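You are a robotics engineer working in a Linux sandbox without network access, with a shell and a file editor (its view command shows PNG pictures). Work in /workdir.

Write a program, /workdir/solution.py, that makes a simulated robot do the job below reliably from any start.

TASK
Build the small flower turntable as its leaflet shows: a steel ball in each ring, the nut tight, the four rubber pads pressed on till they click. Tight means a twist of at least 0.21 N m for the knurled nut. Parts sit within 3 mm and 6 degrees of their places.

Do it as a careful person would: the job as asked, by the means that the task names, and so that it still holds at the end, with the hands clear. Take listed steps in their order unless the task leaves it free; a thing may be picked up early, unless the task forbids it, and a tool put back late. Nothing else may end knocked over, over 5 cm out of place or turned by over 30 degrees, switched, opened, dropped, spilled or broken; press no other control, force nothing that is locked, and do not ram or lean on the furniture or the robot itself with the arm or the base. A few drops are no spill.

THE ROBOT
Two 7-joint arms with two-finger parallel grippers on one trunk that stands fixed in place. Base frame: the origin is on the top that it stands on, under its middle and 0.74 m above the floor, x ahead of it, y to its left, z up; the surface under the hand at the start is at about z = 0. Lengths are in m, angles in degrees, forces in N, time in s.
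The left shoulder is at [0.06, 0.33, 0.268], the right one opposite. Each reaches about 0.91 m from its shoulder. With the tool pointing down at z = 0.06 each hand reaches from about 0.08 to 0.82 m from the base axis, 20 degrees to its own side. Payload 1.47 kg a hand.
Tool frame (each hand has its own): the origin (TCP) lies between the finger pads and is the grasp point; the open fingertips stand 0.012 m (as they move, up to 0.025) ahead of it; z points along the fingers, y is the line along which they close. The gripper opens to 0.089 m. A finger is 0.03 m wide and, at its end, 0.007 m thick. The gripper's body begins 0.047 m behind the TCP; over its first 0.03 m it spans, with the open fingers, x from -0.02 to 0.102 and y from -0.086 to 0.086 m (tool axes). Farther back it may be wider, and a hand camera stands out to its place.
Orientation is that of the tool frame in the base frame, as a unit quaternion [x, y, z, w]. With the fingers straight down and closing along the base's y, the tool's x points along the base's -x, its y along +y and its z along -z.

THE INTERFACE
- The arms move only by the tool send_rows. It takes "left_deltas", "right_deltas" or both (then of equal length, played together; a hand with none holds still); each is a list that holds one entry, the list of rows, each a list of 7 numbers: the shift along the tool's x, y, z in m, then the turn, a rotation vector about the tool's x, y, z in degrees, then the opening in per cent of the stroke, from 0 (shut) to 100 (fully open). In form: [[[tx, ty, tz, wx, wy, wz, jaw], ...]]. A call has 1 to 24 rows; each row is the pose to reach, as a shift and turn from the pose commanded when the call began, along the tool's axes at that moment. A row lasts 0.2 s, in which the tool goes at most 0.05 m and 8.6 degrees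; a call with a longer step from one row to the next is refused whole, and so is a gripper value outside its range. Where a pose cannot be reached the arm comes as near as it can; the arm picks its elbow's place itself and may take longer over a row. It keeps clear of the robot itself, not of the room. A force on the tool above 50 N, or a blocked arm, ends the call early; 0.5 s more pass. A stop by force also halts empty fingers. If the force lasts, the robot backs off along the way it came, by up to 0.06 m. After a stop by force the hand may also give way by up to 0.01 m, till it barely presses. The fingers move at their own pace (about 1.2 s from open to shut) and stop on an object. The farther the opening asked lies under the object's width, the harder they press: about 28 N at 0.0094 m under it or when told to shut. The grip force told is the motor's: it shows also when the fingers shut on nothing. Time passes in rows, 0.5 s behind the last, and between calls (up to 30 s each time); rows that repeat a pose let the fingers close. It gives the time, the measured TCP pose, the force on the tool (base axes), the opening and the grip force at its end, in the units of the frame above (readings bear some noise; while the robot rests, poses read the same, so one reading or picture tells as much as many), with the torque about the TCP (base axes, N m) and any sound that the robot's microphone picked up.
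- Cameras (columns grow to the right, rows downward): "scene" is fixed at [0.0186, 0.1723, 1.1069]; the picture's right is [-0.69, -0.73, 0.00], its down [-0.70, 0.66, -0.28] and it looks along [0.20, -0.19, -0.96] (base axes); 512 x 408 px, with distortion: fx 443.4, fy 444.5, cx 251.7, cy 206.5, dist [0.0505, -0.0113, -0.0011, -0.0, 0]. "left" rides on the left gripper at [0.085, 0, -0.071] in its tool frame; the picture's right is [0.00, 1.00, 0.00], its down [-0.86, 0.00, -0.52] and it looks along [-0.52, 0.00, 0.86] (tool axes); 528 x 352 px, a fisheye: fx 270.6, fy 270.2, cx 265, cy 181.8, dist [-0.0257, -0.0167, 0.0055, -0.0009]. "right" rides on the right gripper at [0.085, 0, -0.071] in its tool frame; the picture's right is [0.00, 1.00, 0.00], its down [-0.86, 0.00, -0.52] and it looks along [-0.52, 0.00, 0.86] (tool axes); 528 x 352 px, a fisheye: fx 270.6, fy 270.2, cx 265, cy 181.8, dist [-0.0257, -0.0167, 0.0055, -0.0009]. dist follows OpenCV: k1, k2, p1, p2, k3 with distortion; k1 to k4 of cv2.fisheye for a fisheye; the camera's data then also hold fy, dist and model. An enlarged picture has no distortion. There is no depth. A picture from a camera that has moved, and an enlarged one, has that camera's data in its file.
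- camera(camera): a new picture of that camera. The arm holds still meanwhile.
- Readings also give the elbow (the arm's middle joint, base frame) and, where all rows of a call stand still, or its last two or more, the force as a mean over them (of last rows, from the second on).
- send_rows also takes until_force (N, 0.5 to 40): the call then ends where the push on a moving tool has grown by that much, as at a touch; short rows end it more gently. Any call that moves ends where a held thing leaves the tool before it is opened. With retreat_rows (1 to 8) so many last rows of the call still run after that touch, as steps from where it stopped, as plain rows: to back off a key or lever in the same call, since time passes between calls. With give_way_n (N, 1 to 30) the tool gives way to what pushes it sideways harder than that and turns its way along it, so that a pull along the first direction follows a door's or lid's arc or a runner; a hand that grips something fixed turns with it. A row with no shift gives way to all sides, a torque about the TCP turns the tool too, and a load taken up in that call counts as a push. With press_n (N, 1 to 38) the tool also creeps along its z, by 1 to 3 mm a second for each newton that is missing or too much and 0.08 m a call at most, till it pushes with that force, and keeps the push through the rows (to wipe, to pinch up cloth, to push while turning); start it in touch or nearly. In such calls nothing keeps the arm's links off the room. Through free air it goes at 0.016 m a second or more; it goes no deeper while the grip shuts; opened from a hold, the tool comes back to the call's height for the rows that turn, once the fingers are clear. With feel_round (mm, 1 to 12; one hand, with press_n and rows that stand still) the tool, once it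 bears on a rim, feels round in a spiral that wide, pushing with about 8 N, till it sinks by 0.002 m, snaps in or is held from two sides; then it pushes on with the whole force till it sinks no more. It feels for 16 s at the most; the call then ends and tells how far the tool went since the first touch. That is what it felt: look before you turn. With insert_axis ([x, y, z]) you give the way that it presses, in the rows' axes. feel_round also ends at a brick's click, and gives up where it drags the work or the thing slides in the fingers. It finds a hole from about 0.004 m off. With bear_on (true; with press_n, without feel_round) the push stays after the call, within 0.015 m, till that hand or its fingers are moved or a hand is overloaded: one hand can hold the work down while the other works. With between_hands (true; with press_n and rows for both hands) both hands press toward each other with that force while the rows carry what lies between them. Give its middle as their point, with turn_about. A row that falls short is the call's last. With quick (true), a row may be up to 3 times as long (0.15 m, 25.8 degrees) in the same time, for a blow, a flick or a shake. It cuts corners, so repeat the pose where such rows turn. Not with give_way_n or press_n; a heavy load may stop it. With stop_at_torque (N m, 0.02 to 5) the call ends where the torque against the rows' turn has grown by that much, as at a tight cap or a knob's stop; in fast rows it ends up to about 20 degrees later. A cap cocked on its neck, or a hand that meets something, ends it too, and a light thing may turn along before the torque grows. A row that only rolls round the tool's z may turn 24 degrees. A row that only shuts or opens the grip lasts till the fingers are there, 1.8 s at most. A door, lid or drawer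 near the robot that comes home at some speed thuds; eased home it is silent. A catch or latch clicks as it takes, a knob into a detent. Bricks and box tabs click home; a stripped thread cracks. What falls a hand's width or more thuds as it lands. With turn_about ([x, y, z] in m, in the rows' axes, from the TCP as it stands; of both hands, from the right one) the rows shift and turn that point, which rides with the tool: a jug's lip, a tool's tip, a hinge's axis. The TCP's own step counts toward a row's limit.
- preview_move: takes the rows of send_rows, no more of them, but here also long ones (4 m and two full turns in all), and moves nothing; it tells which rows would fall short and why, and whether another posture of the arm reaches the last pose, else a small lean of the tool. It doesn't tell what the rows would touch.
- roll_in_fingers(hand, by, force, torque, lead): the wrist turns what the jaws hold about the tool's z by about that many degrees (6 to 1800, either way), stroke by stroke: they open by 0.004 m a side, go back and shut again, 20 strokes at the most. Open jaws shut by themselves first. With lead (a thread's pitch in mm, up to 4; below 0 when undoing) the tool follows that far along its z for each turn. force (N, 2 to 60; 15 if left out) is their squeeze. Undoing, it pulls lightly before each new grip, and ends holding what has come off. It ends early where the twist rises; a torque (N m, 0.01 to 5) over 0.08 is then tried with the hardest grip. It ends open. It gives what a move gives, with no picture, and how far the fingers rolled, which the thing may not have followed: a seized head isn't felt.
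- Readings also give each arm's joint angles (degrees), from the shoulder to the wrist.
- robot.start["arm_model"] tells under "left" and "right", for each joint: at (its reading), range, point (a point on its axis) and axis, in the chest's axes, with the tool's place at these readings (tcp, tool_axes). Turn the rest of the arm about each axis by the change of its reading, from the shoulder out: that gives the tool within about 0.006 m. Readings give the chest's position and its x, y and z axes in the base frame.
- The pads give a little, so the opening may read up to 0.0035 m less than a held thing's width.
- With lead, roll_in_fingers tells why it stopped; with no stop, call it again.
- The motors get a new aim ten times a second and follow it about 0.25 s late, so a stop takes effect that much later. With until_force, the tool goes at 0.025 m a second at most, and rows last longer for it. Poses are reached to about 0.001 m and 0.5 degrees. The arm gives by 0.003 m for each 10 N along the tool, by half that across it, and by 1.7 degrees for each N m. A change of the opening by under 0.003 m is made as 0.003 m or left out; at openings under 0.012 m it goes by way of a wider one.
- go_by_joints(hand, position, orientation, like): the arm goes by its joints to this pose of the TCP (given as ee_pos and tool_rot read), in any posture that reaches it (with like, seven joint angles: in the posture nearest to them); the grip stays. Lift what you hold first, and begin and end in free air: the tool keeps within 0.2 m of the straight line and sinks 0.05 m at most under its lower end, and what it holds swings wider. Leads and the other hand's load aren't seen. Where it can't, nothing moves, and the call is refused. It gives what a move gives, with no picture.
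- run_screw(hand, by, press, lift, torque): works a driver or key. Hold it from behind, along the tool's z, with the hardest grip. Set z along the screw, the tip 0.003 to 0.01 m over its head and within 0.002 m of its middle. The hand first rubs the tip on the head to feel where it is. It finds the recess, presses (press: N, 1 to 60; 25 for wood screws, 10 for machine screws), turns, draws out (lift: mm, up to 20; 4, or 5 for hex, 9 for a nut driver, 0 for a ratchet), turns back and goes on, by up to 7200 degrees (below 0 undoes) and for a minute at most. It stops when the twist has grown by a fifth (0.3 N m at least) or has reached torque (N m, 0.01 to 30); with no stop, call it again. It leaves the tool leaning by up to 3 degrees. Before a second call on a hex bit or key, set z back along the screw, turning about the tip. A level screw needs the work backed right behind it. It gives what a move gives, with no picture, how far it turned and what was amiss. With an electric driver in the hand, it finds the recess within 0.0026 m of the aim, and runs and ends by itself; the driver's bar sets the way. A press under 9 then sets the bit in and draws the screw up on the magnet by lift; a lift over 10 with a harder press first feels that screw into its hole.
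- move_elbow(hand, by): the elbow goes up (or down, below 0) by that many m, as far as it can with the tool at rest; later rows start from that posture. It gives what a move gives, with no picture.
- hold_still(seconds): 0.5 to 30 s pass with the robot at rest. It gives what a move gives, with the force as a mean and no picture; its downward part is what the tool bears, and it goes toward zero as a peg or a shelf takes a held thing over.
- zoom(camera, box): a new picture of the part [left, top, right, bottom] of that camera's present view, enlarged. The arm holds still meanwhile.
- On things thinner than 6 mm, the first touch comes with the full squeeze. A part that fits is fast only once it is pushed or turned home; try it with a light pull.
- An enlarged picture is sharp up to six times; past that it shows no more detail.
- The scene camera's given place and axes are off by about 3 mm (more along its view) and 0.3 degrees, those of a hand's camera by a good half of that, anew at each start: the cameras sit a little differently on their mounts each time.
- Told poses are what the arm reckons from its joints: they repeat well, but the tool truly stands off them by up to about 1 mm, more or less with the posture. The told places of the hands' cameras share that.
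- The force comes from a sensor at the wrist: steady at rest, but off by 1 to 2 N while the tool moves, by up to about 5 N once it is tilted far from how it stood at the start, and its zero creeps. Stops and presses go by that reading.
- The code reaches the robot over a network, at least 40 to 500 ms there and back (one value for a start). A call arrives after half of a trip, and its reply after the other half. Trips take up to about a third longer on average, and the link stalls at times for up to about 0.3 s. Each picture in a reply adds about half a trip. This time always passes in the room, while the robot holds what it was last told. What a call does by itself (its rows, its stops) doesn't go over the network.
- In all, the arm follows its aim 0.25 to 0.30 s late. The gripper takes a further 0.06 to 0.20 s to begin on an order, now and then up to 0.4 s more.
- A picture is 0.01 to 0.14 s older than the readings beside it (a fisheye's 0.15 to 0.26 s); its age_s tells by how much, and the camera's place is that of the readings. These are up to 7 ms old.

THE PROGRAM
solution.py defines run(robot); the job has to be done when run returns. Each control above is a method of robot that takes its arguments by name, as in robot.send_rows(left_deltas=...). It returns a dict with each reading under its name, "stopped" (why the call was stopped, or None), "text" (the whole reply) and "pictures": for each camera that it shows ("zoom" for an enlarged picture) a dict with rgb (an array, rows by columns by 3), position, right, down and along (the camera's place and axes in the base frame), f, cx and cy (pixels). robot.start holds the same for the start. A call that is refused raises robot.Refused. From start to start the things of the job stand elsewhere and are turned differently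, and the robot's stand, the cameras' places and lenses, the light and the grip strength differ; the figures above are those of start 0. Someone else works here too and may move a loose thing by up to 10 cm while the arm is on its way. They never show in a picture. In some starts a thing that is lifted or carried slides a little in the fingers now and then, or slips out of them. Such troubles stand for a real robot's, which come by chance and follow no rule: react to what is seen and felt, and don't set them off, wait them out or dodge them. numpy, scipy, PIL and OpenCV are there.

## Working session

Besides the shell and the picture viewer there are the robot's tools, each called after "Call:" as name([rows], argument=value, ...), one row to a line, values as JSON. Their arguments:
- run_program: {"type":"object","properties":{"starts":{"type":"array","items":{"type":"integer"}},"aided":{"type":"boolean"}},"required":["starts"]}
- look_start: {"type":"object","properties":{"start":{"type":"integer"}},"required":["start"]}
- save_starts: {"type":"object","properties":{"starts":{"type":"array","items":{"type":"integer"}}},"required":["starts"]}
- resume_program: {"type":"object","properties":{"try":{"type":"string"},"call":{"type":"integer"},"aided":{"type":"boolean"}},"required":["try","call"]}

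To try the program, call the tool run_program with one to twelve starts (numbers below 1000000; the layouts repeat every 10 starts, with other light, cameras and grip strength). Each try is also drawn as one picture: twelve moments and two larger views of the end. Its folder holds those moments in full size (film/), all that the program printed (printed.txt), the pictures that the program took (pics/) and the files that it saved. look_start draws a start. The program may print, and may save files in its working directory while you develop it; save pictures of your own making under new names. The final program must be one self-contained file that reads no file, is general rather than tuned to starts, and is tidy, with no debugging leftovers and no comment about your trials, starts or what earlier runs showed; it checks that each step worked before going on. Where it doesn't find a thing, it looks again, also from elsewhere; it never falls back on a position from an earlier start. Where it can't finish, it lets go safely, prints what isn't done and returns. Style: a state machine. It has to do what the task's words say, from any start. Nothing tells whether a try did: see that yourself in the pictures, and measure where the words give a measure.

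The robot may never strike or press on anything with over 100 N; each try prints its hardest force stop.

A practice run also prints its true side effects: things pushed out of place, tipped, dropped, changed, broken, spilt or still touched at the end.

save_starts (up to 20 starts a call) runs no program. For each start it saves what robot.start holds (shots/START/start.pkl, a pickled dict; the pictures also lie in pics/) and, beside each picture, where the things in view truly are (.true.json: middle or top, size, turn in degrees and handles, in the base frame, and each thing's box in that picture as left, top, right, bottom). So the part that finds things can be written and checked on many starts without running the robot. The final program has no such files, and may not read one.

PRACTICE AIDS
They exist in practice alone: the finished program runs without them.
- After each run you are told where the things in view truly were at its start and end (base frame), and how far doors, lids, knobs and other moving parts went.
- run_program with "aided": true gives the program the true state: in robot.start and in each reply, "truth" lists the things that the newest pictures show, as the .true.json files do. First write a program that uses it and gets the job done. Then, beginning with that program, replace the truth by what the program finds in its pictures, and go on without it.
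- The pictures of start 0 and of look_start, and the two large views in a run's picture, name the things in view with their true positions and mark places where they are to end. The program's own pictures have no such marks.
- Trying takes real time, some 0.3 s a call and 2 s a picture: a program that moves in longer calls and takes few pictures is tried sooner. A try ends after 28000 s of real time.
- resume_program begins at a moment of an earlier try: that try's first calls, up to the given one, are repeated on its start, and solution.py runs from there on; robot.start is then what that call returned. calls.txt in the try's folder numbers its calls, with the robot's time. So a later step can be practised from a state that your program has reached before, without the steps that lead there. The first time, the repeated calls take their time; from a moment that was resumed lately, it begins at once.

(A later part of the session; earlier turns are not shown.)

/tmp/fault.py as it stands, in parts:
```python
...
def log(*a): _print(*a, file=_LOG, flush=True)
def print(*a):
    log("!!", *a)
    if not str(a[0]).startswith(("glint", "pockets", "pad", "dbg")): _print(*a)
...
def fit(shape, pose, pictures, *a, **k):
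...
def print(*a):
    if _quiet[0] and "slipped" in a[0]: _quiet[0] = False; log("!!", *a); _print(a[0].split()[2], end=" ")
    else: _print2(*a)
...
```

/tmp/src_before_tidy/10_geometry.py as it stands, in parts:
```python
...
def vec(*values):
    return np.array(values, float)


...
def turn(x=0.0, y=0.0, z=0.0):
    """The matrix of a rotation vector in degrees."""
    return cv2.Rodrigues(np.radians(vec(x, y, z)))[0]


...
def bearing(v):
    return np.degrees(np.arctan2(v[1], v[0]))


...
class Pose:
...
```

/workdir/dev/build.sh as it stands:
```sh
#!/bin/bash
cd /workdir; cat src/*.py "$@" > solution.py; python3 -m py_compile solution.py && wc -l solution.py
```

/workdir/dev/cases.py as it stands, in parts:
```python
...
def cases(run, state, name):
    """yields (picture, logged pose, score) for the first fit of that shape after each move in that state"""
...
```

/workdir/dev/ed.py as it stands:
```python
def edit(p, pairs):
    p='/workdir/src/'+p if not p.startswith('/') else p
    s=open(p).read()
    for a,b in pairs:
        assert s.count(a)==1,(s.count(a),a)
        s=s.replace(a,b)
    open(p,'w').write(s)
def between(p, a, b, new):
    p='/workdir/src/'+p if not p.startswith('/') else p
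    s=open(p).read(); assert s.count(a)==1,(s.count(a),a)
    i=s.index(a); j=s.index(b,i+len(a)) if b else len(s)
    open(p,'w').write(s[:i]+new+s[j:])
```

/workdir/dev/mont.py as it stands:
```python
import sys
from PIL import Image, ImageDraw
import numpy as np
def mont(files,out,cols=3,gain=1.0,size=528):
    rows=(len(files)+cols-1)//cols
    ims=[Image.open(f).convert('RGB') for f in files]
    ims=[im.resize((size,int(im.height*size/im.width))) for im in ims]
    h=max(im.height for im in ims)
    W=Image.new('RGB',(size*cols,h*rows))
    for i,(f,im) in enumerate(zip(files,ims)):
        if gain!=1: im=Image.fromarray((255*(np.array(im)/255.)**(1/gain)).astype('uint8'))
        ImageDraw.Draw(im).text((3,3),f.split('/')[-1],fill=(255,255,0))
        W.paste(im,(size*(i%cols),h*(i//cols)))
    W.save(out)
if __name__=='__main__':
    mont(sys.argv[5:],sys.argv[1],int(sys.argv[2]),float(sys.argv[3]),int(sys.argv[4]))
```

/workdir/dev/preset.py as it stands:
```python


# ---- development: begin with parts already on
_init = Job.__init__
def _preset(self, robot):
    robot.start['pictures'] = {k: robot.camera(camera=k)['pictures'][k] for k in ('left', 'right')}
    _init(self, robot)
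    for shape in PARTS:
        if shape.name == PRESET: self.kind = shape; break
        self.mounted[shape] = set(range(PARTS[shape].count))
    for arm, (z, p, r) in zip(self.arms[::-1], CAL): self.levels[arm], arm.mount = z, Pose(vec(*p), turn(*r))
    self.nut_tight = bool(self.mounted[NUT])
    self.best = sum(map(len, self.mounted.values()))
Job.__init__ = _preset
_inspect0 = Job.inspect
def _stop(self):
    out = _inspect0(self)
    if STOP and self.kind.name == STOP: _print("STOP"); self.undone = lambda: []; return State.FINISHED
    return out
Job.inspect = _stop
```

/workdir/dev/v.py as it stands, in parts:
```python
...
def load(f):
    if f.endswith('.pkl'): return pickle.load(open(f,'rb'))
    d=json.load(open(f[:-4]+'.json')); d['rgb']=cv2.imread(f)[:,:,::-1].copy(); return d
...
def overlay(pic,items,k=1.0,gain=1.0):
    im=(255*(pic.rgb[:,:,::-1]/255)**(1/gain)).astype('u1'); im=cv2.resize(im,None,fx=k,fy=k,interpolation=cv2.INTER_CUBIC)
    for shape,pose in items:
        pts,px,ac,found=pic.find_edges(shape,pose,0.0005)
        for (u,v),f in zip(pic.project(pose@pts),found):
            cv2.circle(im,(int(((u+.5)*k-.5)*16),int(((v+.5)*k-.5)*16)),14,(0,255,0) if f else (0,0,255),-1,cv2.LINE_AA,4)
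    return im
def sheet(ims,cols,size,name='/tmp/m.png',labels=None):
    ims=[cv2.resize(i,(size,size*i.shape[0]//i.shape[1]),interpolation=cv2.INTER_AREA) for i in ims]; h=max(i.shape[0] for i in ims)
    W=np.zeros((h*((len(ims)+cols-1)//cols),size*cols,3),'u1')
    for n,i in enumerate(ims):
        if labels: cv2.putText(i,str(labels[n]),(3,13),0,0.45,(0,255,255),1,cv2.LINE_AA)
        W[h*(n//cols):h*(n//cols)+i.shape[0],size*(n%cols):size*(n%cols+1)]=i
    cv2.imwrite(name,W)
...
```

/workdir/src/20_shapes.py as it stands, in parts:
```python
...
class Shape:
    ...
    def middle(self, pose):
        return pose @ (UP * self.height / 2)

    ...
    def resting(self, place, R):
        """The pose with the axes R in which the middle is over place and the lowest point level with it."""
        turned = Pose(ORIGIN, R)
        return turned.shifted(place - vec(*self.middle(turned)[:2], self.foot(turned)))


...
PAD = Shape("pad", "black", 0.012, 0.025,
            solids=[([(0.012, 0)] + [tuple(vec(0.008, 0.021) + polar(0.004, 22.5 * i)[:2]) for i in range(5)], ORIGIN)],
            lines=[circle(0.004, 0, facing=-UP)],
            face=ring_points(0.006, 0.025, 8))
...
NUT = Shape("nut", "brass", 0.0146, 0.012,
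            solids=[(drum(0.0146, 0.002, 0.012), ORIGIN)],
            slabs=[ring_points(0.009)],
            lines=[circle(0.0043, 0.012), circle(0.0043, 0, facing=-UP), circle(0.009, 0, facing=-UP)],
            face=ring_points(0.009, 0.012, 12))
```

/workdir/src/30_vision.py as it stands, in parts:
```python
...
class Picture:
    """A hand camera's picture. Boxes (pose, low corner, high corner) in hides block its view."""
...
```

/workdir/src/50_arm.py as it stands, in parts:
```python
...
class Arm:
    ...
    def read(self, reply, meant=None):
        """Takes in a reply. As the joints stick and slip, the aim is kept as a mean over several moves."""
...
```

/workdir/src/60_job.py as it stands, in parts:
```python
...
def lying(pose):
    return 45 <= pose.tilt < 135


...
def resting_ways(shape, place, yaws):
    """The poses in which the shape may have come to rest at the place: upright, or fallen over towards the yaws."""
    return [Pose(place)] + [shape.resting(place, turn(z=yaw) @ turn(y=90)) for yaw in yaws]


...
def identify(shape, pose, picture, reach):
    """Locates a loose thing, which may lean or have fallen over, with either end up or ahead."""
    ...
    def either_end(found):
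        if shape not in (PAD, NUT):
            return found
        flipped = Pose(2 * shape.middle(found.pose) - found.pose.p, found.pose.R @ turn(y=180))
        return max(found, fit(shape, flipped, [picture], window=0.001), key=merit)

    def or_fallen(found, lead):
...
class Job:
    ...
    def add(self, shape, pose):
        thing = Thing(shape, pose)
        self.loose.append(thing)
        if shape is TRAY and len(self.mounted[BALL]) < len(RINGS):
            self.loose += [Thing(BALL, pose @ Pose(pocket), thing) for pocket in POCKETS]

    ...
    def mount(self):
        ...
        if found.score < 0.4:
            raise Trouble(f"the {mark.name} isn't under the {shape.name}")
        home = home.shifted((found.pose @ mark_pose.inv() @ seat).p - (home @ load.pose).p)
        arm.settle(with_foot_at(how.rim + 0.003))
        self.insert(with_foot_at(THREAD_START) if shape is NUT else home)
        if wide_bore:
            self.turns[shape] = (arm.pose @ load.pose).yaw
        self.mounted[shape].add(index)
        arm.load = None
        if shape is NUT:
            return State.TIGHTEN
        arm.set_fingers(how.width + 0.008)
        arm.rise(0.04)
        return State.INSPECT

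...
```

```bash
cd /workdir; sed -n '/== calibrate/,$p' runs/052_start74/log.txt | cut -c1-150 | head -130
```

```text
== calibrate nut t=642.6
== inspect nut t=642.6
   670.7 r send_ n=17  p=[369.3 -47.3 159.9] gap=88.8 F=[-0.3, -0.1, 0.2] sw=-44 q4,7=[134, -97] out=0.395  
    fit#1 disc score 0.99 at [371.03 -48.54  37.08] moved [ 1.03 -0.54  0.2 ] yaw -83.1 tilt 0.0
    fit#2 nut score 0.33 at [371.08 -47.91  57.4 ] moved [ 0.05  0.62 -0.48] yaw 0.0 tilt 0.0
    fit#3 nut score 0.26 at [370.86 -48.35  60.97] moved [-0.17  0.19  0.09] yaw 0.0 tilt 0.0
    fit#4 nut score 0.20 at [370.37 -47.72  63.78] moved [-0.66  0.82 -0.1 ] yaw 0.0 tilt 0.0
    fit#5 nut score 0.21 at [370.26 -47.98  66.97] moved [-0.77  0.56  0.09] yaw 0.0 tilt 0.0
    fit#6 nut score 0.22 at [371.99 -48.27  69.58] moved [ 0.96  0.27 -0.3 ] yaw 0.0 tilt 0.0
== approach nut t=670.7
   677.6 r send_ n=24  p=[ 403.2 -104.6  107.3] gap=41.6 F=[-0.2, 0.0, -0.1] sw=-48 q4,7=[139, 2] out=0.405  
   682.6 r send_ n=21  p=[ 430.8 -154.5   85.7] gap=41.6 F=[-0.5, 0.0, 0.1] sw=-43 q4,7=[140, 88] out=0.415  
    fit#7 nut score 0.78 at [ 431.88 -156.11   -0.08] moved [-0.02 -0.21 -0.08] yaw 0.0 tilt 0.0
    fit#8 nut score 0.93 at [ 431.38 -155.53   13.19] moved [-0.51  0.58  1.27] yaw 0.0 tilt 180.0
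== approach nut t=682.6
   685.8 r send_ n=7  p=[ 432.2 -156.5   89.1] gap=41.6 F=[-0.8, 0.5, 0.3] sw=-44 q4,7=[135, 56] out=0.429  
    fit#9 nut score 0.93 at [ 431.76 -156.14   13.23] moved [ 0.39 -0.61  1.23] yaw 0.0 tilt 180.0
    fit#10 nut score 0.55 at [ 432.19 -156.98    2.21] moved [ 0.43 -0.84  0.98] yaw 0.0 tilt 0.0
== pick nut t=685.8
   687.8 r send_ n=4  p=[ 431.7 -156.5   42.6] gap=41.6 F=[-0.5, 0.8, 0.4] sw=-41 q4,7=[136, 54] out=0.436  
   688.8 r send_ n=1  p=[ 431.7 -156.6   42.8] gap=41.6 F=[-0.5, 0.7, 0.3] sw=-41 q4,7=[136, 54] out=0.436  
   691.5 r send_ n=10 {'until_force': 3.0} p=[ 432.1 -156.6   28.2] gap=41.6 F=[-0.6, 0.2, 0.8] sw=-40 q4,7=[136, 54] out=0.438 stopped in row 10 (rig
   692.5 r send_ n=1  p=[ 431.7 -156.4   30.1] gap=41.6 F=[-0.8, 0.4, 0.1] sw=-41 q4,7=[136, 53] out=0.438  
   694.1 r send_ n=1  p=[ 432.  -156.4   30.2] gap=29.7 F=[-0.3, 0.6, 0.4] sw=-40 q4,7=[136, 54] out=0.438  
   695.2 r send_ n=2  p=[ 432.1 -156.6   45.7] gap=29.7 F=[-0.7, 0.5, -0.4] sw=-41 q4,7=[136, 54] out=0.436  
== set_down nut t=695.2
   699.8 r send_ n=16  p=[ 416.2 -297.7   45.9] gap=29.7 F=[-0.6, -0.8, -0.4] sw=-12 q4,7=[136, 160] out=0.387  
   702.9 r send_ n=14 {'until_force': 3.0} p=[ 416.2 -297.5   26.5] gap=29.7 F=[-0.4, -0.2, 0.9] sw=-11 q4,7=[136, 163] out=0.384 stopped in row 12 (r
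   704.3 r send_ n=1  p=[ 416.2 -297.6   26.4] gap=42.1 F=[-0.5, -0.6, 0.4] sw=-11 q4,7=[136, 163] out=0.384  
   706.1 r send_ n=5  p=[ 415.1 -297.8   76.5] gap=42.1 F=[-0.3, -0.7, 0.2] sw=-13 q4,7=[138, 156] out=0.392  
== inspect nut t=706.1
   709.8 r send_ n=14  p=[370.1 -48.8 160. ] gap=42.1 F=[-0.2, -0.3, 0.2] sw=-6 q4,7=[134, 86] out=0.404  
    fit#11 disc score 0.97 at [371.96 -48.03  36.93] moved [-1.07  0.51  0.05] yaw -83.1 tilt 0.0
    fit#12 nut score 0.34 at [370.74 -48.    58.14] moved [-1.21  0.02  0.26] yaw 0.0 tilt 0.0
    fit#13 nut score 0.36 at [371.46 -49.13  61.16] moved [-0.49 -1.1   0.28] yaw 0.0 tilt 0.0
    fit#14 nut score 0.24 at [371.6  -48.41  63.84] moved [-0.36 -0.39 -0.04] yaw 0.0 tilt 0.0
    fit#15 nut score 0.22 at [371.37 -47.3   66.44] moved [-0.59  0.73 -0.44] yaw 0.0 tilt 0.0
    fit#16 nut score 0.22 at [371.97 -48.14  69.55] moved [ 0.01 -0.11 -0.33] yaw 0.0 tilt 0.0
== approach nut t=709.8
   714.4 r send_ n=13  p=[ 419.7 -320.    84.8] gap=42.1 F=[-0.4, 0.3, 0.4] sw=-8 q4,7=[150, 91] out=0.423  
    fit#17 nut score 0.44 at [ 417.18 -316.41   -0.85] moved [-0.02  0.09 -0.85] yaw -19.7 tilt 0.0
    fit#18 nut score 0.31 at [ 415.4  -313.28   -0.29] moved [-0.4   0.42 -0.29] yaw -19.7 tilt 0.0
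    fit#19 nut score 0.30 at [ 418.69 -311.36    0.78] moved [0.09 0.24 0.78] yaw -19.7 tilt 0.0
    fit#20 nut score 0.20 at [ 419.4  -320.03    0.1 ] moved [-0.6  -0.03  0.1 ] yaw -19.7 tilt 0.0
    fit#21 nut score 0.38 at [ 417.23 -316.39   12.24] moved [0.05 0.03 1.08] yaw -19.7 tilt 180.0
    fit#22 nut score 0.47 at [ 418.32 -326.61   13.41] moved [  1.14 -10.2   14.26] yaw -19.7 tilt 10.6
    fit#23 nut score 0.47 at [ 417.67 -316.87   -0.36] moved [-0.28  1.03 -2.54] yaw -0.3 tilt 13.7
    fit#24 nut score 0.40 at [ 414.24 -314.27    1.61] moved [-1.7   0.11 -0.56] yaw 0.7 tilt 18.9
    fit#25 nut score 0.50 at [ 421.04 -330.77    8.43] moved [-0.37 -1.33  3.36] yaw -0.7 tilt 31.9
    fit#26 nut score 0.55 at [ 418.48 -322.29    8.61] moved [-1.16 -2.28  3.54] yaw -1.9 tilt 22.4
    fit#27 nut score 0.35 at [ 416.79 -316.57   -0.43] moved [-0.41 -0.07 -0.43] yaw 0.0 tilt 0.0
    fit#28 nut score 0.28 at [ 415.42 -313.31   -0.42] moved [-0.38  0.39 -0.42] yaw 0.0 tilt 0.0
    fit#29 nut score 0.33 at [ 418.42 -310.3    -0.44] moved [-0.18  1.3  -0.44] yaw 0.0 tilt 0.0
    fit#30 nut score 0.21 at [ 419.3  -320.16    0.44] moved [-0.7  -0.16  0.44] yaw 0.0 tilt 0.0
    fit#31 nut score 0.35 at [ 416.73 -316.14   11.94] moved [-0.06  0.43  0.36] yaw 0.0 tilt 180.0
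    fit#32 nut score 0.31 at [ 400.43 -314.41   14.09] moved [-1.78  6.73 -0.51] yaw 14.6 tilt 90.0
    fit#33 nut score 0.31 at [ 401.48 -328.16   14.75] moved [-0.73 -0.72  0.15] yaw 11.3 tilt 90.0
    fit#34 nut score 0.36 at [ 401.4  -317.62   14.02] moved [-0.11  0.72 -0.58] yaw 11.6 tilt 90.0
    fit#35 nut score 0.29 at [ 414.03 -322.05   14.48] moved [ 0.03 -2.05 -0.12] yaw 0.6 tilt 90.0
    fit#36 nut score 0.34 at [ 413.18 -315.23   14.03] moved [ 0.03 -0.02  0.  ] yaw 11.2 tilt 90.0
    fit#37 nut score 0.28 at [ 415.66 -322.71   14.48] moved [ 0.11  0.01 -0.12] yaw 66.1 tilt 90.0
    fit#38 nut score 0.31 at [ 414.67 -325.77   15.53] moved [ 0.52 -0.24  0.93] yaw 65.2 tilt 90.0
    fit#39 nut score 0.31 at [ 414.45 -329.61   14.44] moved [ 0.29  0.12 -0.16] yaw 71.4 tilt 90.0
    fit#40 nut score 0.35 at [ 415.23 -323.26   14.35] moved [-0.53  0.99 -0.25] yaw 44.5 tilt 90.0
    fit#41 nut score 0.26 at [ 423.84 -314.59   14.44] moved [0.06 0.25 0.09] yaw 45.4 tilt 90.0
    fit#42 nut score 0.54 at [ 418.74 -325.77   13.75] moved [-0.31  0.82 -0.85] yaw -258.7 tilt 90.0
    fit#43 nut score 0.37 at [ 418.71 -325.77   14.89] moved [ 0.37 -1.98  0.29] yaw -254.9 tilt 90.0
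    fit#44 nut score 0.52 at [ 418.75 -327.25   15.48] moved [ 1.4  -0.29  0.88] yaw -255.8 tilt 90.0
    fit#45 nut score 0.55 at [ 418.75 -325.81   13.83] moved [-1.25  0.19 -0.77] yaw -258.7 tilt 90.0
    fit#46 nut score 0.41 at [ 415.15 -313.89   14.39] moved [-1.24  0.15  0.56] yaw -251.8 tilt 90.0
    fit#47 nut score 0.51 at [ 418.84 -327.35   15.64] moved [-1.4  -1.13  1.04] yaw -255.6 tilt 90.0
    fit#48 nut score 0.36 at [ 418.47 -324.21   14.13] moved [-1.07 -0.79 -0.47] yaw -250.4 tilt 90.0
    fit#49 nut score 0.53 at [ 418.78 -327.28   15.53] moved [ 1.33 -0.36  0.93] yaw -255.7 tilt 90.0
    fit#50 nut score 0.28 at [ 423.71 -324.51   14.46] moved [-0.53 -0.27 -0.14] yaw -219.7 tilt 90.0
    fit#51 nut score 0.34 at [ 415.24 -314.67   14.81] moved [-0.58  0.98 -0.72] yaw -252.2 tilt 90.0
== approach nut t=714.4
   721.7 r send_ n=14  p=[ 412.4 -310.7   86.7] gap=42.1 F=[-0.2, -0.6, 0.0] sw=-22 q4,7=[159, 93] out=0.416  
    fit#52 nut score 0.30 at [ 421.37 -317.6     3.43] moved [-0.6  -0.21 -0.28] yaw -1.9 tilt 22.4
    fit#53 nut score 0.29 at [ 422.81 -312.85    3.08] moved [-0.56  0.34 -0.62] yaw -1.9 tilt 22.4
    fit#54 nut score 0.30 at [ 419.11 -319.      3.5 ] moved [-0.76  0.49 -0.21] yaw -1.9 tilt 22.4
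    fit#55 nut score 0.36 at [ 418.45 -318.57    3.73] moved [-0.02  0.92  0.03] yaw -1.9 tilt 22.4
    fit#56 nut score 0.37 at [ 415.12 -314.45   14.07] moved [-0.41  0.6  -0.75] yaw -1.9 tilt 157.6
    fit#57 nut score 0.41 at [ 414.34 -315.08   12.24] moved [-0.79 -0.63 -1.84] yaw -2.0 tilt 144.4
    fit#58 nut score 0.36 at [ 422.54 -308.     -3.78] moved [ 1.31  2.17 -5.96] yaw -1.0 tilt 25.9
    fit#59 nut score 0.40 at [ 417.22 -317.05   -0.01] moved [-1.89 -0.67 -2.19] yaw -0.8 tilt 18.7
    fit#60 nut score 0.30 at [ 422.28 -307.84   -3.68] moved [-1.04  1.85 -8.76] yaw -0.4 tilt 29.7
    fit#61 nut score 0.28 at [ 418.24 -306.53    3.14] moved [-0.87  2.08 -1.95] yaw 0.1 tilt 38.2
    fit#62 nut score 0.28 at [ 419.1  -311.91   -0.05] moved [-0.02  0.92 -0.05] yaw 0.0 tilt 0.0
    fit#63 nut score 0.37 at [ 421.37 -310.21    0.43] moved [ 0.15 -0.18  0.43] yaw 0.0 tilt 0.0
    fit#64 nut score 0.34 at [ 418.42 -315.03   -0.88] moved [ 0.01  0.6  -0.88] yaw 0.0 tilt 0.0
    fit#65 nut score 0.30 at [ 416.39 -318.06   -0.37] moved [-0.62 -0.33 -0.37] yaw 0.0 tilt 0.0
    fit#66 nut score 0.31 at [ 421.08 -309.91   12.26] moved [-0.29  0.3  -0.16] yaw 0.0 tilt 180.0
    fit#67 nut score 0.25 at [ 420.05 -311.23   14.18] moved [-0.06  0.9  -0.42] yaw 2.0 tilt 90.0
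    fit#68 nut score 0.18 at [ 420.42 -313.14   13.81] moved [-1.09  2.49 -0.79] yaw 1.9 tilt 90.0
    fit#69 nut score 0.30 at [ 419.84 -309.38   14.59] moved [-0.97 -1.45 -0.01] yaw 2.4 tilt 90.0
    fit#70 nut score 0.37 at [ 410.82 -315.38   14.71] moved [-0.19  2.35  0.11] yaw -6.6 tilt 90.0
    fit#71 nut score 0.34 at [ 422.65 -317.06   14.92] moved [-0.09 -0.3   0.21] yaw -5.9 tilt 90.0
    fit#72 nut score 0.19 at [ 412.79 -331.33   14.65] moved [ 1.63 -0.38  0.05] yaw 67.1 tilt 90.0
    fit#73 nut score 0.37 at [ 414.82 -326.26   14.4 ] moved [ 0.15  0.49 -0.2 ] yaw 70.7 tilt 90.0
    fit#74 nut score 0.26 at [ 422.42 -325.66   14.61] moved [-0.27 -0.69  0.01] yaw 20.0 tilt 90.0
    fit#75 nut score 0.29 at [ 412.62 -322.24   14.59] moved [-0.15 -0.27 -0.01] yaw 48.1 tilt 90.0
    fit#76 nut score 0.25 at [ 418.57 -314.74   14.31] moved [-0.22  0.2  -0.09] yaw 71.8 tilt 90.0
    fit#77 nut score 0.67 at [ 418.23 -327.17   14.79] moved [ 0.07 -0.75  0.19] yaw -259.6 tilt 90.0
    fit#78 nut score 0.57 at [ 420.65 -326.4    14.78] moved [-0.31 -0.68  0.18] yaw -259.7 tilt 90.0
    fit#79 nut score 0.58 at [ 415.59 -326.7    14.52] moved [ 0.93 -0.28 -0.08] yaw -260.3 tilt 90.0
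    fit#80 nut score 0.46 at [ 416.21 -323.95   14.1 ] moved [-0.8  -0.22 -0.5 ] yaw 86.0 tilt 90.0
    fit#81 nut score 0.40 at [ 416.13 -315.32   15.29] moved [0.07 0.05 0.49] yaw -260.2 tilt 90.0
    fit#82 nut score 0.48 at [ 419.99 -324.74   14.01] moved [-0.07  0.62 -0.59] yaw -248.1 tilt 90.0
    fit#83 nut score 0.48 at [ 423.64 -324.62   15.12] moved [0.78 0.03 0.52] yaw -247.8 tilt 90.0
    fit#84 nut score 0.36 at [ 420.56 -328.65   15.19] moved [-0.9   0.2   0.59] yaw -248.5 tilt 90.0
    fit#85 nut score 0.42 at [ 421.39 -322.1    14.51] moved [ 0.14 -0.13 -0.09] yaw -227.9 tilt 90.0
    fit#86 nut score 0.51 at [ 416.36 -313.13   13.84] moved [ 0.85  0.47 -0.18] yaw -253.0 tilt 90.0
== approach nut t=721.7
   730.7 r send_ n=24  p=[ 413.7 -310.2  112.8] gap=42.1 F=[-0.2, 0.1, 0.2] sw=40 q4,7=[146, -27] out=0.443  
   734.9 r send_ n=17  p=[ 415.4 -309.1   91.9] gap=42.1 F=[0.2, 0.0, 0.5] sw=38 q4,7=[149, -57] out=0.432  
    fit#87 nut score 0.68 at [ 418.9  -326.24   15.31] moved [-0.33  0.65  0.71] yaw -254.3 tilt 90.0
    fit#88 nut score 0.53 at [ 419.6  -324.84   14.86] moved [-0.33 -0.75  0.26] yaw -252.2 tilt 90.0
    fit#89 nut score 0.63 at [ 416.9  -324.65   15.1 ] moved [2.02 0.52 0.5 ] yaw -264.7 tilt 90.0
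    fit#90 nut score 0.67 at [ 418.43 -326.39   15.56] moved [0.21 0.78 0.96] yaw -259.9 tilt 90.0
    fit#91 nut score 0.77 at [ 415.61 -312.19   15.55] moved [-0.04  2.5   0.24] yaw -258.4 tilt 90.0
    fit#92 nut score 0.78 at [ 415.61 -312.04   15.65] moved [-0.    0.16  0.1 ] yaw -258.6 tilt 89.8
== approach nut t=734.9
   737.4 r go_by n=0  p=[ 416.  -309.1   91.9] gap=42.1 F=[-0.3, -0.2, 0.1] sw=-23 q4,7=[149, -60] out=0.418  
   743.1 r send_ n=24  p=[ 417.7 -320.8  111.9] gap=42.1 F=[-0.3, 0.4, 0.2] sw=-21 q4,7=[127, -2] out=0.431  
   748.3 r send_ n=22  p=[ 418.8 -330.7   91.4] gap=42.1 F=[-0.4, 0.4, -0.2] sw=-18 q4,7=[142, 46] out=0.442  
    fit#93 nut score 0.86 at [ 415.98 -313.23   14.9 ] moved [-0.44 -0.35  0.3 ] yaw -258.4 tilt 90.0
    fit#94 nut score 0.51 at [ 419.1  -328.17   16.37] moved [ 0.71 -3.19  1.47] yaw -258.1 tilt 90.0
== pick nut t=748.3
   750.2 r send_ n=3  p=[ 419.4 -330.8   60.7] gap=42.1 F=[-0.5, 0.7, 0.1] sw=-18 q4,7=[143, 43] out=0.448  
   751.2 r send_ n=1  p=[ 419.2 -330.9   60.8] gap=42.1 F=[-0.8, 0.5, 0.0] sw=-18 q4,7=[143, 44] out=0.447  
```

```bash
cd /workdir; sed -n '/== pick nut t=748/,$p' runs/052_start74/log.txt | grep -v "score 0.[0-4]" | cut -c1-150 | head -70; cd runs/052_start74; python3 ../../dev/mont.py /tmp/m.png 4 1.3 380 f009_nut.jpg f026_nut.jpg f045_nut.jpg f077_nut.jpg f087_nut.jpg f091_nut.jpg f093_nut.jpg f094_nut.jpg
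```

```text
== pick nut t=748.3
   750.2 r send_ n=3  p=[ 419.4 -330.8   60.7] gap=42.1 F=[-0.5, 0.7, 0.1] sw=-18 q4,7=[143, 43] out=0.448  
   751.2 r send_ n=1  p=[ 419.2 -330.9   60.8] gap=42.1 F=[-0.8, 0.5, 0.0] sw=-18 q4,7=[143, 44] out=0.447  
   755.6 r send_ n=19 {'until_force': 3.0} p=[ 419.6 -331.2   28.1] gap=42.1 F=[-0.8, 0.7, 0.6] sw=-19 q4,7=[143, 40] out=0.453 stopped in row 18 (rig
   756.6 r send_ n=1  p=[ 419.3 -331.    32.1] gap=42.1 F=[-0.5, 0.5, -0.2] sw=-18 q4,7=[143, 41] out=0.452  
   758.2 r send_ n=1  p=[ 419.5 -331.1   33. ] gap=27.5 F=[-0.5, 0.6, 0.1] sw=-18 q4,7=[143, 41] out=0.451  
   759.4 r send_ n=2  p=[ 419.4 -330.9   48.4] gap=27.5 F=[-0.4, 0.9, -0.6] sw=-18 q4,7=[143, 43] out=0.449  
== set_down nut t=759.4
   763.5 r send_ n=15  p=[ 417.7 -325.1   45.7] gap=27.5 F=[-0.5, -0.5, -0.4] sw=-18 q4,7=[140, 160] out=0.401  
   766.6 r send_ n=14 {'until_force': 3.0} p=[ 417.3 -325.6   26.7] gap=27.5 F=[-0.6, -0.5, 1.0] sw=-16 q4,7=[139, 162] out=0.398 stopped in row 12 (r
   768.0 r send_ n=1  p=[ 417.3 -325.6   26.6] gap=42.1 F=[-0.3, -0.4, 0.4] sw=-16 q4,7=[139, 162] out=0.398  
   769.8 r send_ n=5  p=[ 417.5 -325.2   77.1] gap=42.1 F=[-0.1, -0.6, 0.1] sw=-19 q4,7=[141, 155] out=0.403  
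== inspect nut t=769.8
   773.7 r send_ n=15  p=[372.  -46.7 159.7] gap=42.1 F=[-0.3, 0.0, 0.1] sw=-8 q4,7=[134, 86] out=0.402  
    fit#95 disc score 0.97 at [371.36 -48.51  36.8 ] moved [-0.6   1.52 -0.08] yaw -83.2 tilt 0.0
== approach nut t=773.7
   778.4 r send_ n=13  p=[ 419.7 -340.3   84.2] gap=42.1 F=[0.2, 0.1, 0.2] sw=-10 q4,7=[150, 87] out=0.425  
    fit#101 nut score 0.94 at [ 419.65 -340.37    0.85] moved [ 0.35 -0.37  0.85] yaw -260.0 tilt 0.0
    fit#102 nut score 0.53 at [ 419.71 -339.95   12.27] moved [ 0.06  0.42 -0.58] yaw -260.0 tilt 180.0
== pick nut t=778.4
   780.5 r send_ n=4  p=[ 419.6 -340.6   38.9] gap=42.1 F=[-0.1, 0.1, 0.1] sw=-10 q4,7=[152, 89] out=0.429  
   783.2 r send_ n=10 {'until_force': 3.0} p=[ 420.1 -340.5   24.3] gap=42.1 F=[-0.2, -0.1, 0.6] sw=-10 q4,7=[152, 90] out=0.431 stopped in row 10 (ri
   784.2 r send_ n=1  p=[ 419.  -340.8   26.2] gap=42.1 F=[0.0, 0.1, 0.3] sw=-10 q4,7=[152, 90] out=0.431  
   785.8 r send_ n=1  p=[ 419.1 -340.7   26.2] gap=29.2 F=[0.3, 0.2, 0.3] sw=-10 q4,7=[152, 90] out=0.431  
   786.9 r send_ n=2  p=[ 418.9 -340.6   41.9] gap=29.2 F=[-0.5, -0.3, -0.6] sw=-10 q4,7=[152, 89] out=0.429  
== mount nut t=786.9
   792.8 r send_ n=24  p=[ 382.5 -121.2   86.9] gap=29.2 F=[-0.1, -0.1, -0.7] sw=-2 q4,7=[146, -7] out=0.409  
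   795.1 r send_ n=8  p=[371.  -48.1 125.6] gap=29.2 F=[-0.1, -0.3, -0.3] sw=-1 q4,7=[137, -38] out=0.398  
   796.1 r send_ n=1  p=[370.9 -48.2 125.3] gap=29.2 F=[-0.3, -0.2, -0.6] sw=-1 q4,7=[137, -38] out=0.398  
    fit#103 nut score 0.98 at [370.37 -49.34  99.8 ] moved [-0.54 -0.84 -0.33] yaw -90.0 tilt 0.1
    fit#104 pin score 0.76 at [370.92 -48.    69.88] moved [-0.43  0.5   0.  ] yaw 0.0 tilt 0.0
   797.8 r send_ n=2  p=[371.4 -47.   98.1] gap=29.2 F=[-0.5, -0.1, -0.5] sw=-1 q4,7=[138, -36] out=0.391  
   799.6 r send_ n=6 {'until_force': 4.0} p=[371.5 -47.4  90.7] gap=28.9 F=[-0.5, -0.2, 0.7] sw=-1 q4,7=[138, -36] out=0.389 stopped in row 6 (right h
   800.8 r hold_ n=0  p=[371.5 -47.4  90.7] gap=28.9 F=[-0.1, -0.2, 0.5] sw=-1 q4,7=[138, -36] out=0.389  
== tighten nut t=800.8
   866.4 r roll_ n=0 {'by': 1080, 'torque': 0.3} p=[371.3 -48.5  86.5] gap=44.0 F=[-0.3, 0.0, 0.2] sw=12 q4,7=[139, 144] out=0.387  
   928.3 r roll_ n=0 {'by': 1080, 'torque': 0.3} p=[370.8 -47.9  83.6] gap=42.1 F=[-0.3, 0.0, -0.1] sw=13 q4,7=[140, 156] out=0.386  
   953.8 r roll_ n=0 {'by': 1080, 'torque': 0.3} p=[370.7 -47.7  82.7] gap=42.4 F=[-0.3, 0.1, 0.2] sw=10 q4,7=[139, 110] out=0.386 the twist at the wr
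   955.3 r send_ n=4  p=[370.4 -47.8 123.7] gap=42.4 F=[0.0, 0.0, -0.2] sw=9 q4,7=[137, 108] out=0.398  
== inspect pad t=955.3
   956.7 r go_by n=0  p=[370.3 -48.1 123.2] gap=42.4 F=[-0.1, 0.0, 0.1] sw=9 q4,7=[137, 108] out=0.398  
   958.7 r send_ n=6  p=[371.4 -48.4 211.8] gap=42.4 F=[0.0, 0.2, 0.0] sw=10 q4,7=[129, 100] out=0.416  
    fit#105 disc score 0.90 at [371.37 -48.39  36.96] moved [0.01 0.12 0.08] yaw -83.1 tilt 0.0
   960.8 r go_by n=0  p=[371.4 -48.7 211.7] gap=42.4 F=[-0.1, 0.1, 0.1] sw=-17 q4,7=[129, 98] out=0.407  
   963.8 r send_ n=11  p=[ 329.7 -219.7  399.6] gap=42.4 F=[-0.3, -0.1, -0.1] sw=-13 q4,7=[119, 93] out=0.422  
   968.4 r go_by n=0  p=[ 300.4 -330.2  520. ] gap=42.4 F=[0.0, 0.2, -0.2] sw=-20 q4,7=[95, -96] out=0.399  
!! The turntable is built.
```

View /tmp/m.png

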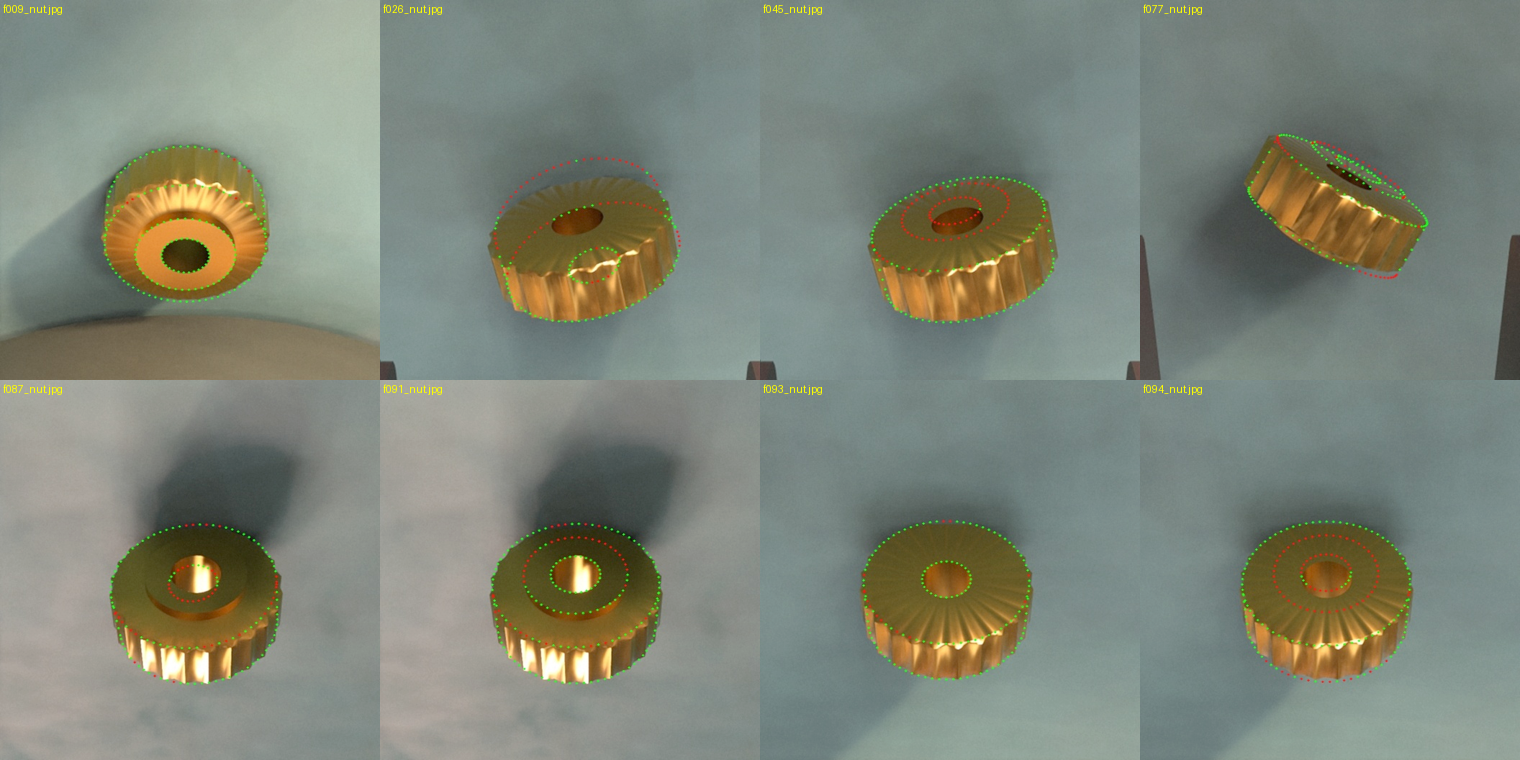

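```bash
cd /workdir; cat > /tmp/t.py <<'P'
exec(open('/workdir/dev/cases.py').read())
M=[]
for run in sorted(glob.glob('runs/04[03]_*')+glob.glob('runs/05[01]_*')):
    if not os.path.exists(run+'/log.txt'): continue
    for pic,pose,sc,tilt,f in cases(run,'approach','pad'):
        if sc<0.5 or tilt>3: continue
        up=fit(PAD,pose,[pic])
        fl=Pose(2*PAD.middle(up.pose)-up.pose.p,up.pose.R@turn(y=180))
        d1=fit(PAD,fl,[pic],window=0.001); d2=fit(PAD,fl,[pic],window=0.002)
        M.append((up.score-d1.score,up.score-d2.score,up.score,f[5:]))
M.sort(key=lambda m:m[1])
print(len(M)); [print('%.2f %.2f %.2f %s'%m) for m in M[:12]]
print(np.median([m[:3] for m in M],0))
P
python3 /tmp/t.py
cat > /tmp/t2.py <<'P'
exec(open('/workdir/dev/v.py').read())
mount=Pose(vec(0.42,-0.75,-1.99)/1000,turn(0,0,0.07))
zp=sorted(glob.glob('runs/052_start74/pics/*_zoom.png'),key=lambda f:int(os.path.basename(f).split('_')[0])); print(zp)
P
python3 /tmp/t2.py
```

```text
153
0.63 0.34 1.00 040_start49/pics/353_zoom.png
0.68 0.34 1.00 051_start71/pics/425_zoom.png
0.34 0.34 1.00 040_start44/pics/367_zoom.png
0.63 0.34 1.00 051_start71/pics/480_zoom.png
0.66 0.35 1.00 043_start52/pics/372_zoom.png
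0.62 0.35 1.00 043_start54/pics/440_zoom.png
0.62 0.35 1.00 051_start71/pics/400_zoom.png
0.69 0.35 1.00 040_start46/pics/398_zoom.png
0.36 0.36 1.00 040_start44/pics/392_zoom.png
0.36 0.36 1.00 040_start47/pics/395_zoom.png
0.67 0.36 1.00 040_start49/pics/405_zoom.png
0.36 0.36 0.96 051_start78/pics/392_zoom.png
[0.3926 0.3852 1.    ]
['runs/052_start74/pics/418_zoom.png', 'runs/052_start74/pics/421_zoom.png', 'runs/052_start74/pics/423_zoom.png', 'runs/052_start74/pics/436_zoom.png', 'runs/052_start74/pics/438_zoom.png', 'runs/052_start74/pics/440_zoom.png', 'runs/052_start74/pics/443_zoom.png', 'runs/052_start74/pics/448_zoom.png', 'runs/052_start74/pics/460_zoom.png', 'runs/052_start74/pics/462_zoom.png', 'runs/052_start74/pics/472_zoom.png', 'runs/052_start74/pics/484_zoom.png']
```

```bash
cd /workdir; python3 - <<'P'
exec(open('dev/ed.py').read())
edit('60_job.py',[
('''        return max(found, fit(shape, flipped, [picture], window=0.001), key=merit)
''','''        return max(found, fit(shape, flipped, [picture]), key=merit)
'''),
('''        arm.load = None
        self.add(shape, Pose(spot, turn(z=(pose @ load.pose).yaw)))
''','''        arm.load, placed = None, pose @ load.pose
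        upright, fallen = resting_ways(shape, spot, [bearing(placed.R[:, 2])])
        self.add(shape, fallen if lying(placed) else Pose(upright.p, turn(z=placed.yaw)))
'''),
])
P
cat > /tmp/t2.py <<'P'
exec(open('/workdir/dev/v.py').read())
mount=Pose(vec(0.42,-0.75,-1.99)/1000,turn(0,0,0.07))
ims=[]
for n in (438,440,443,448):
    pic=Picture(load(f'runs/052_start74/pics/{n}_zoom.png'),mount,table=vec(-0.1,0))
    for yaw in (-80,100):
        p=resting_ways(NUT,vec(0.42,-0.32,0.0009),[yaw])[1]
        t=time.time(); f=identify(NUT,p,pic,0.014)
        print(n,yaw,'%.2f'%f.score,f.pose.p*1000,f.pose.R[:,2],'%.1fs'%(time.time()-t))
        ims.append(overlay(pic,[(NUT,f.pose)]))
sheet(ims,4,380)
P
python3 /tmp/t2.py
```

```text
438 -80 0.90 [ 415.9816 -312.371    15.5   ] [ 0.1996 -0.9799  0.    ] 0.1s
438 100 0.92 [ 415.9895 -312.1717   15.5   ] [ 0.1986 -0.9801 -0.    ] 0.3s
440 -80 0.88 [ 416.33   -313.9803   15.4914] [ 0.1991 -0.98    0.0043] 0.2s
440 100 0.65 [ 418.3307 -327.2464   15.5   ] [-0.1823  0.9832  0.    ] 0.8s
443 -80 0.77 [ 415.6482 -312.1278   15.5   ] [ 0.2041 -0.979   0.    ] 0.2s
443 100 0.77 [ 415.6389 -312.133    15.5   ] [ 0.2023 -0.9793 -0.    ] 0.4s
448 -80 0.88 [ 416.0339 -313.5647   15.5   ] [ 0.2    -0.9798  0.    ] 0.1s
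448 100 0.87 [ 415.991  -313.3356   15.5   ] [ 0.2021 -0.9794 -0.    ] 0.3s
```

```bash
cd /workdir; python3 - <<'P'
exec(open('dev/ed.py').read())
edit('60_job.py',[
('''        upright, fallen = resting_ways(shape, spot, [bearing(placed.R[:, 2])])
        self.add(shape, fallen if lying(placed) else Pose(upright.p, turn(z=placed.yaw)))
''','''        R = turn(z=bearing(placed.R[:, 2])) @ turn(y=90) if lying(placed) else turn(z=placed.yaw)
        self.add(shape, shape.resting(spot, R))
'''),
])
P
grep -n "mount \[" runs/044_start59/log.txt | cut -c1-200; grep -n -E "^==|^!!|pad score" runs/044_start59/log.txt | sed -n '/approach pad/,$p' | grep -v "score 0.[0-4]" | head -90 | cut -c1-150; cat dev/fault.py
```

```text
46:    fit#5 base score 0.91 at [246.65  72.42   0.81] moved [ 1.41 -1.81  0.  ] yaw 0.0 tilt 0.0 mount [-1.89 -0.94  0.  ] [-0.27 -0.08 -0.  ]
66:    fit#10 base score 0.94 at [246.12  72.66   0.77] moved [-0.5  -1.01  0.  ] yaw 0.0 tilt 0.0 mount [-1.56 -1.45  2.21] [-0.03  0.07  0.06]
668:== approach pad t=817.7
671:== inspect pad t=824.8
678:== approach pad t=828.6
680:    fit#137 pad score 1.00 at [365.62 436.3    0.33] moved [0.62 0.2  0.33] yaw 0.0 tilt 0.0
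682:== pick pad t=834.1
689:== mount pad t=845.3
691:!! FAULT pad share 0.48 at [298.87 244.23  29.63] t=848.5
693:!! MOUNT: the pad slipped out of the fingers.
694:== recover pad t=849.9
697:== calibrate pad t=853.1
698:== inspect pad t=853.1
705:== approach pad t=856.0
706:== search pad t=856.0
710:    fit#144 pad score 1.00 at [313.53 288.88  -1.27] moved [ 0.13  0.58 -1.27] yaw 0.0 tilt 0.0
711:    fit#145 pad score 0.64 at [313.46 288.63  21.16] moved [-0.08 -0.26 -2.57] yaw 0.0 tilt 180.0
712:== approach pad t=863.0
714:    fit#146 pad score 1.00 at [314.05 288.36   0.4 ] moved [-0.18 -0.52  0.4 ] yaw 0.0 tilt 0.0
715:    fit#147 pad score 0.61 at [314.06 287.87  23.24] moved [ 0.   -0.49 -2.16] yaw 0.0 tilt 180.0
716:== pick pad t=867.7
723:== mount pad t=878.8
725:!! FAULT pad share 0.55 at [272.38 168.81  72.04] t=881.0
727:!! MOUNT: the pad slipped out of the fingers.
728:== recover pad t=882.4
731:== calibrate pad t=884.9
732:== inspect pad t=884.9
739:== approach pad t=887.3
740:== search pad t=887.3
744:    fit#153 pad score 1.00 at [329.04 199.71   1.85] moved [ 0.24 -0.29  1.85] yaw 0.0 tilt 0.0
745:    fit#154 pad score 0.99 at [328.6  199.37  25.78] moved [-0.45 -0.34 -1.08] yaw 0.0 tilt 180.0
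746:== approach pad t=894.4
748:    fit#155 pad score 1.00 at [329.07 199.37   2.37] moved [ 0.02 -1.05  2.37] yaw 0.0 tilt 0.0
749:    fit#156 pad score 1.00 at [328.95 198.56  25.54] moved [-0.11 -0.8  -1.83] yaw 0.0 tilt 180.0
750:== pick pad t=899.2
756:== mount pad t=908.8
760:    fit#157 pad score 0.50 at [262.05 135.21  89.56] moved [ 0.7  -0.38 -0.02] yaw -14.7 tilt 0.1
761:    fit#158 pad score 0.50 at [262.16 135.57  89.09] moved [ 0.81 -0.02  1.51] yaw -14.7 tilt 0.1
771:!! MOUNT: the pad doesn't go home.
772:== recover pad t=967.9
774:== set_down pad t=969.3
781:== calibrate pad t=981.5
782:== inspect pad t=981.5
789:== approach pad t=984.5
791:    fit#168 pad score 1.00 at [298.82 239.57   2.27] moved [-0.48 -1.13  2.27] yaw -0.0 tilt 0.0
792:    fit#169 pad score 1.00 at [298.71 238.78  25.43] moved [-0.1  -0.8  -1.84] yaw -0.0 tilt 180.0
793:== pick pad t=988.6
799:== mount pad t=1000.3
804:    fit#170 pad score 0.53 at [226.41   7.77  90.21] moved [ 0.92 -0.81 -0.02] yaw -44.6 tilt 0.4
815:!! MOUNT: the pad doesn't go home.
816:== recover pad t=1061.7
818:== set_down pad t=1063.1
825:== survey pad t=1074.9
848:== calibrate pad t=1104.7
849:== inspect pad t=1104.7
856:== approach pad t=1128.9
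858:    fit#181 pad score 1.00 at [200.72 -99.48   2.54] moved [-0.98 -0.38  2.54] yaw 0.0 tilt 0.0
859:    fit#182 pad score 1.00 at [199.84 -99.81  25.87] moved [-0.88 -0.33 -1.67] yaw 0.0 tilt 180.0
860:== pick pad t=1132.8
867:== mount pad t=1144.0
882:!! MOUNT: the pad doesn't go home.
883:== recover pad t=1204.2
885:== set_down pad t=1205.5
892:== calibrate pad t=1216.9
893:== inspect pad t=1216.9
900:== approach pad t=1219.5
902:    fit#194 pad score 1.00 at [279.42 219.45   2.32] moved [-0.58 -1.25  2.32] yaw 52.6 tilt 0.0
903:    fit#195 pad score 1.00 at [279.19 218.7   25.44] moved [-0.23 -0.75 -1.88] yaw 52.6 tilt 180.0
904:== pick pad t=1223.3
911:== mount pad t=1234.4
925:!! MOUNT: the pad doesn't go home.
926:== recover pad t=1292.4
928:== set_down pad t=1293.8
935:== calibrate pad t=1305.5
936:== inspect pad t=1305.5
943:== approach pad t=1308.2
945:    fit#207 pad score 1.00 at [427.95 343.88   0.23] moved [-0.25 -0.22  0.23] yaw 0.0 tilt 0.0
946:    fit#208 pad score 0.60 at [428.04 343.4   23.04] moved [ 0.09 -0.47 -2.19] yaw 0.0 tilt 180.0
947:== pick pad t=1313.0
954:== mount pad t=1323.9
957:    fit#209 pad score 0.53 at [257.9  137.09  89.56] moved [-1.08  0.27 -0.05] yaw -44.7 tilt 0.3
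958:    fit#210 pad score 0.53 at [259.25 136.95  88.64] moved [0.27 0.13 1.03] yaw -44.7 tilt 0.3
959:    fit#211 pad score 0.53 at [259.33 137.08  88.41] moved [0.35 0.26 2.8 ] yaw -44.7 tilt 0.3
967:== inspect pad t=1336.1
971:    fit#216 pad score 1.00 at [260.34 136.38  48.31] moved [ 0.7   0.87 -0.5 ] yaw 0.0 tilt 0.0
975:== press pad t=1339.4
980:== inspect pad t=1348.5
983:    fit#221 pad score 1.00 at [261.87 135.94  47.28] moved [ 0.23  0.63 -1.53] yaw 0.0 tilt 0.0
987:== approach pad t=1350.8
989:    fit#225 pad score 1.00 at [407.84 205.07   0.09] moved [-0.06  0.37  0.09] yaw 0.0 tilt 0.0
991:== pick pad t=1355.0
997:== mount pad t=1365.2


# ---- development: drops parts on purpose.  FAULTS: name -> (drops, lowest share); "stop": name ends the try once that is on
import random as _random
FAULTS = @@
_rng = [None]; _count = {}; _job = [None]; _mounting = [False]
_travel, _follow, _mount, _inspect = Arm.travel, Arm.follow, Job.mount, Job.inspect
def _f_mount(self):
    _job[0] = self; _mounting[0] = True
    try: return _mount(self)
    finally: _mounting[0] = False
def _f_inspect(self):
    out = _inspect(self)
    if any(s.name == FAULTS.get("stop") and len(self.mounted[s]) == PARTS[s].count for s in PARTS):
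        _print("STOP: reached"); self.undone = lambda: []; return State.FINISHED
    return out
def _f_travel(self, goal, terrain):
    self.fault = None
    if self.load and _mounting[0]:
        name = self.load.shape.name
        n = _count[name] = _count.get(name, 0) + 1
        if _rng[0] is None: _rng[0] = _random.Random(str(self.robot.start["left_ee_pos"]) + str(FAULTS) + str(self.robot.start["pictures"]["scene"]["f"]))
        drops, low = FAULTS.get(name, (0, 0))
        if n <= drops: self.fault = _rng[0].uniform(low, 1); _job[0].tries = _job[0].steps = 0
    return _travel(self, goal, terrain)
def _f_follow(self, path):
    share, self.fault = getattr(self, "fault", None), None
    if share is None: return _follow(self, path)
    k = min(len(path), max(1, int(share * len(path)) + 2))
    if k > 24: _follow(self, path[:k - 24])
    poses = path[max(0, k - 24):k]
    steps = [self.aim.inv() @ pose for pose in poses]
    rows = [[*s.p.tolist(), *turn_vector(s.R).tolist(), float(np.clip(100 * (self.opening if i < len(steps) - 3 else self.load_width + 0.012) / STROKE, 0, 100))] for i, s in enumerate(steps)]
    load, self.load = self.load, None
    self.read(self.call("send_rows", **{f"{self.side}_deltas": [rows]}), poses[-1])
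    log(f"!! FAULT {load.shape.name} share {share:.2f} at {(self.pose @ load.pose).p * 1000} t={_T[0]}")
    self.load = load; _quiet[0] = True
    self.send([self.aim])
_quiet = [False]; _print2 = print
def print(*a):
    if _quiet[0] and "slipped" in a[0]: _quiet[0] = False; log("!!", *a); _print(a[0].split()[2], end=" ")
    else: _print2(*a)
Arm.travel, Arm.follow, Job.mount, Job.inspect = _f_travel, _f_follow, _f_mount, _f_inspect
```

```bash
cd /workdir; awk '$2>880 && $2<888' runs/044_start59/calls.txt; cat > /tmp/p.py <<'P'
PRESET, STOP = "pad", None
CAL = [(0.00081, (-0.00189, -0.00094, 0.0), (-0.27, -0.08, 0.0)), (0.00077, (-0.00156, -0.00145, 0.00221), (-0.03, 0.07, 0.06))]
P
dev/build.sh dev/log.py dev/preset.py /tmp/p.py; awk 'length>120' src/*.py
```

```text
399 881.0 s send_rows
400 882.4 s send_rows
401 883.6 s send_rows
402 884.9 s send_rows
403 887.3 s send_rows
404 887.5 s zoom
1950 solution.py
```

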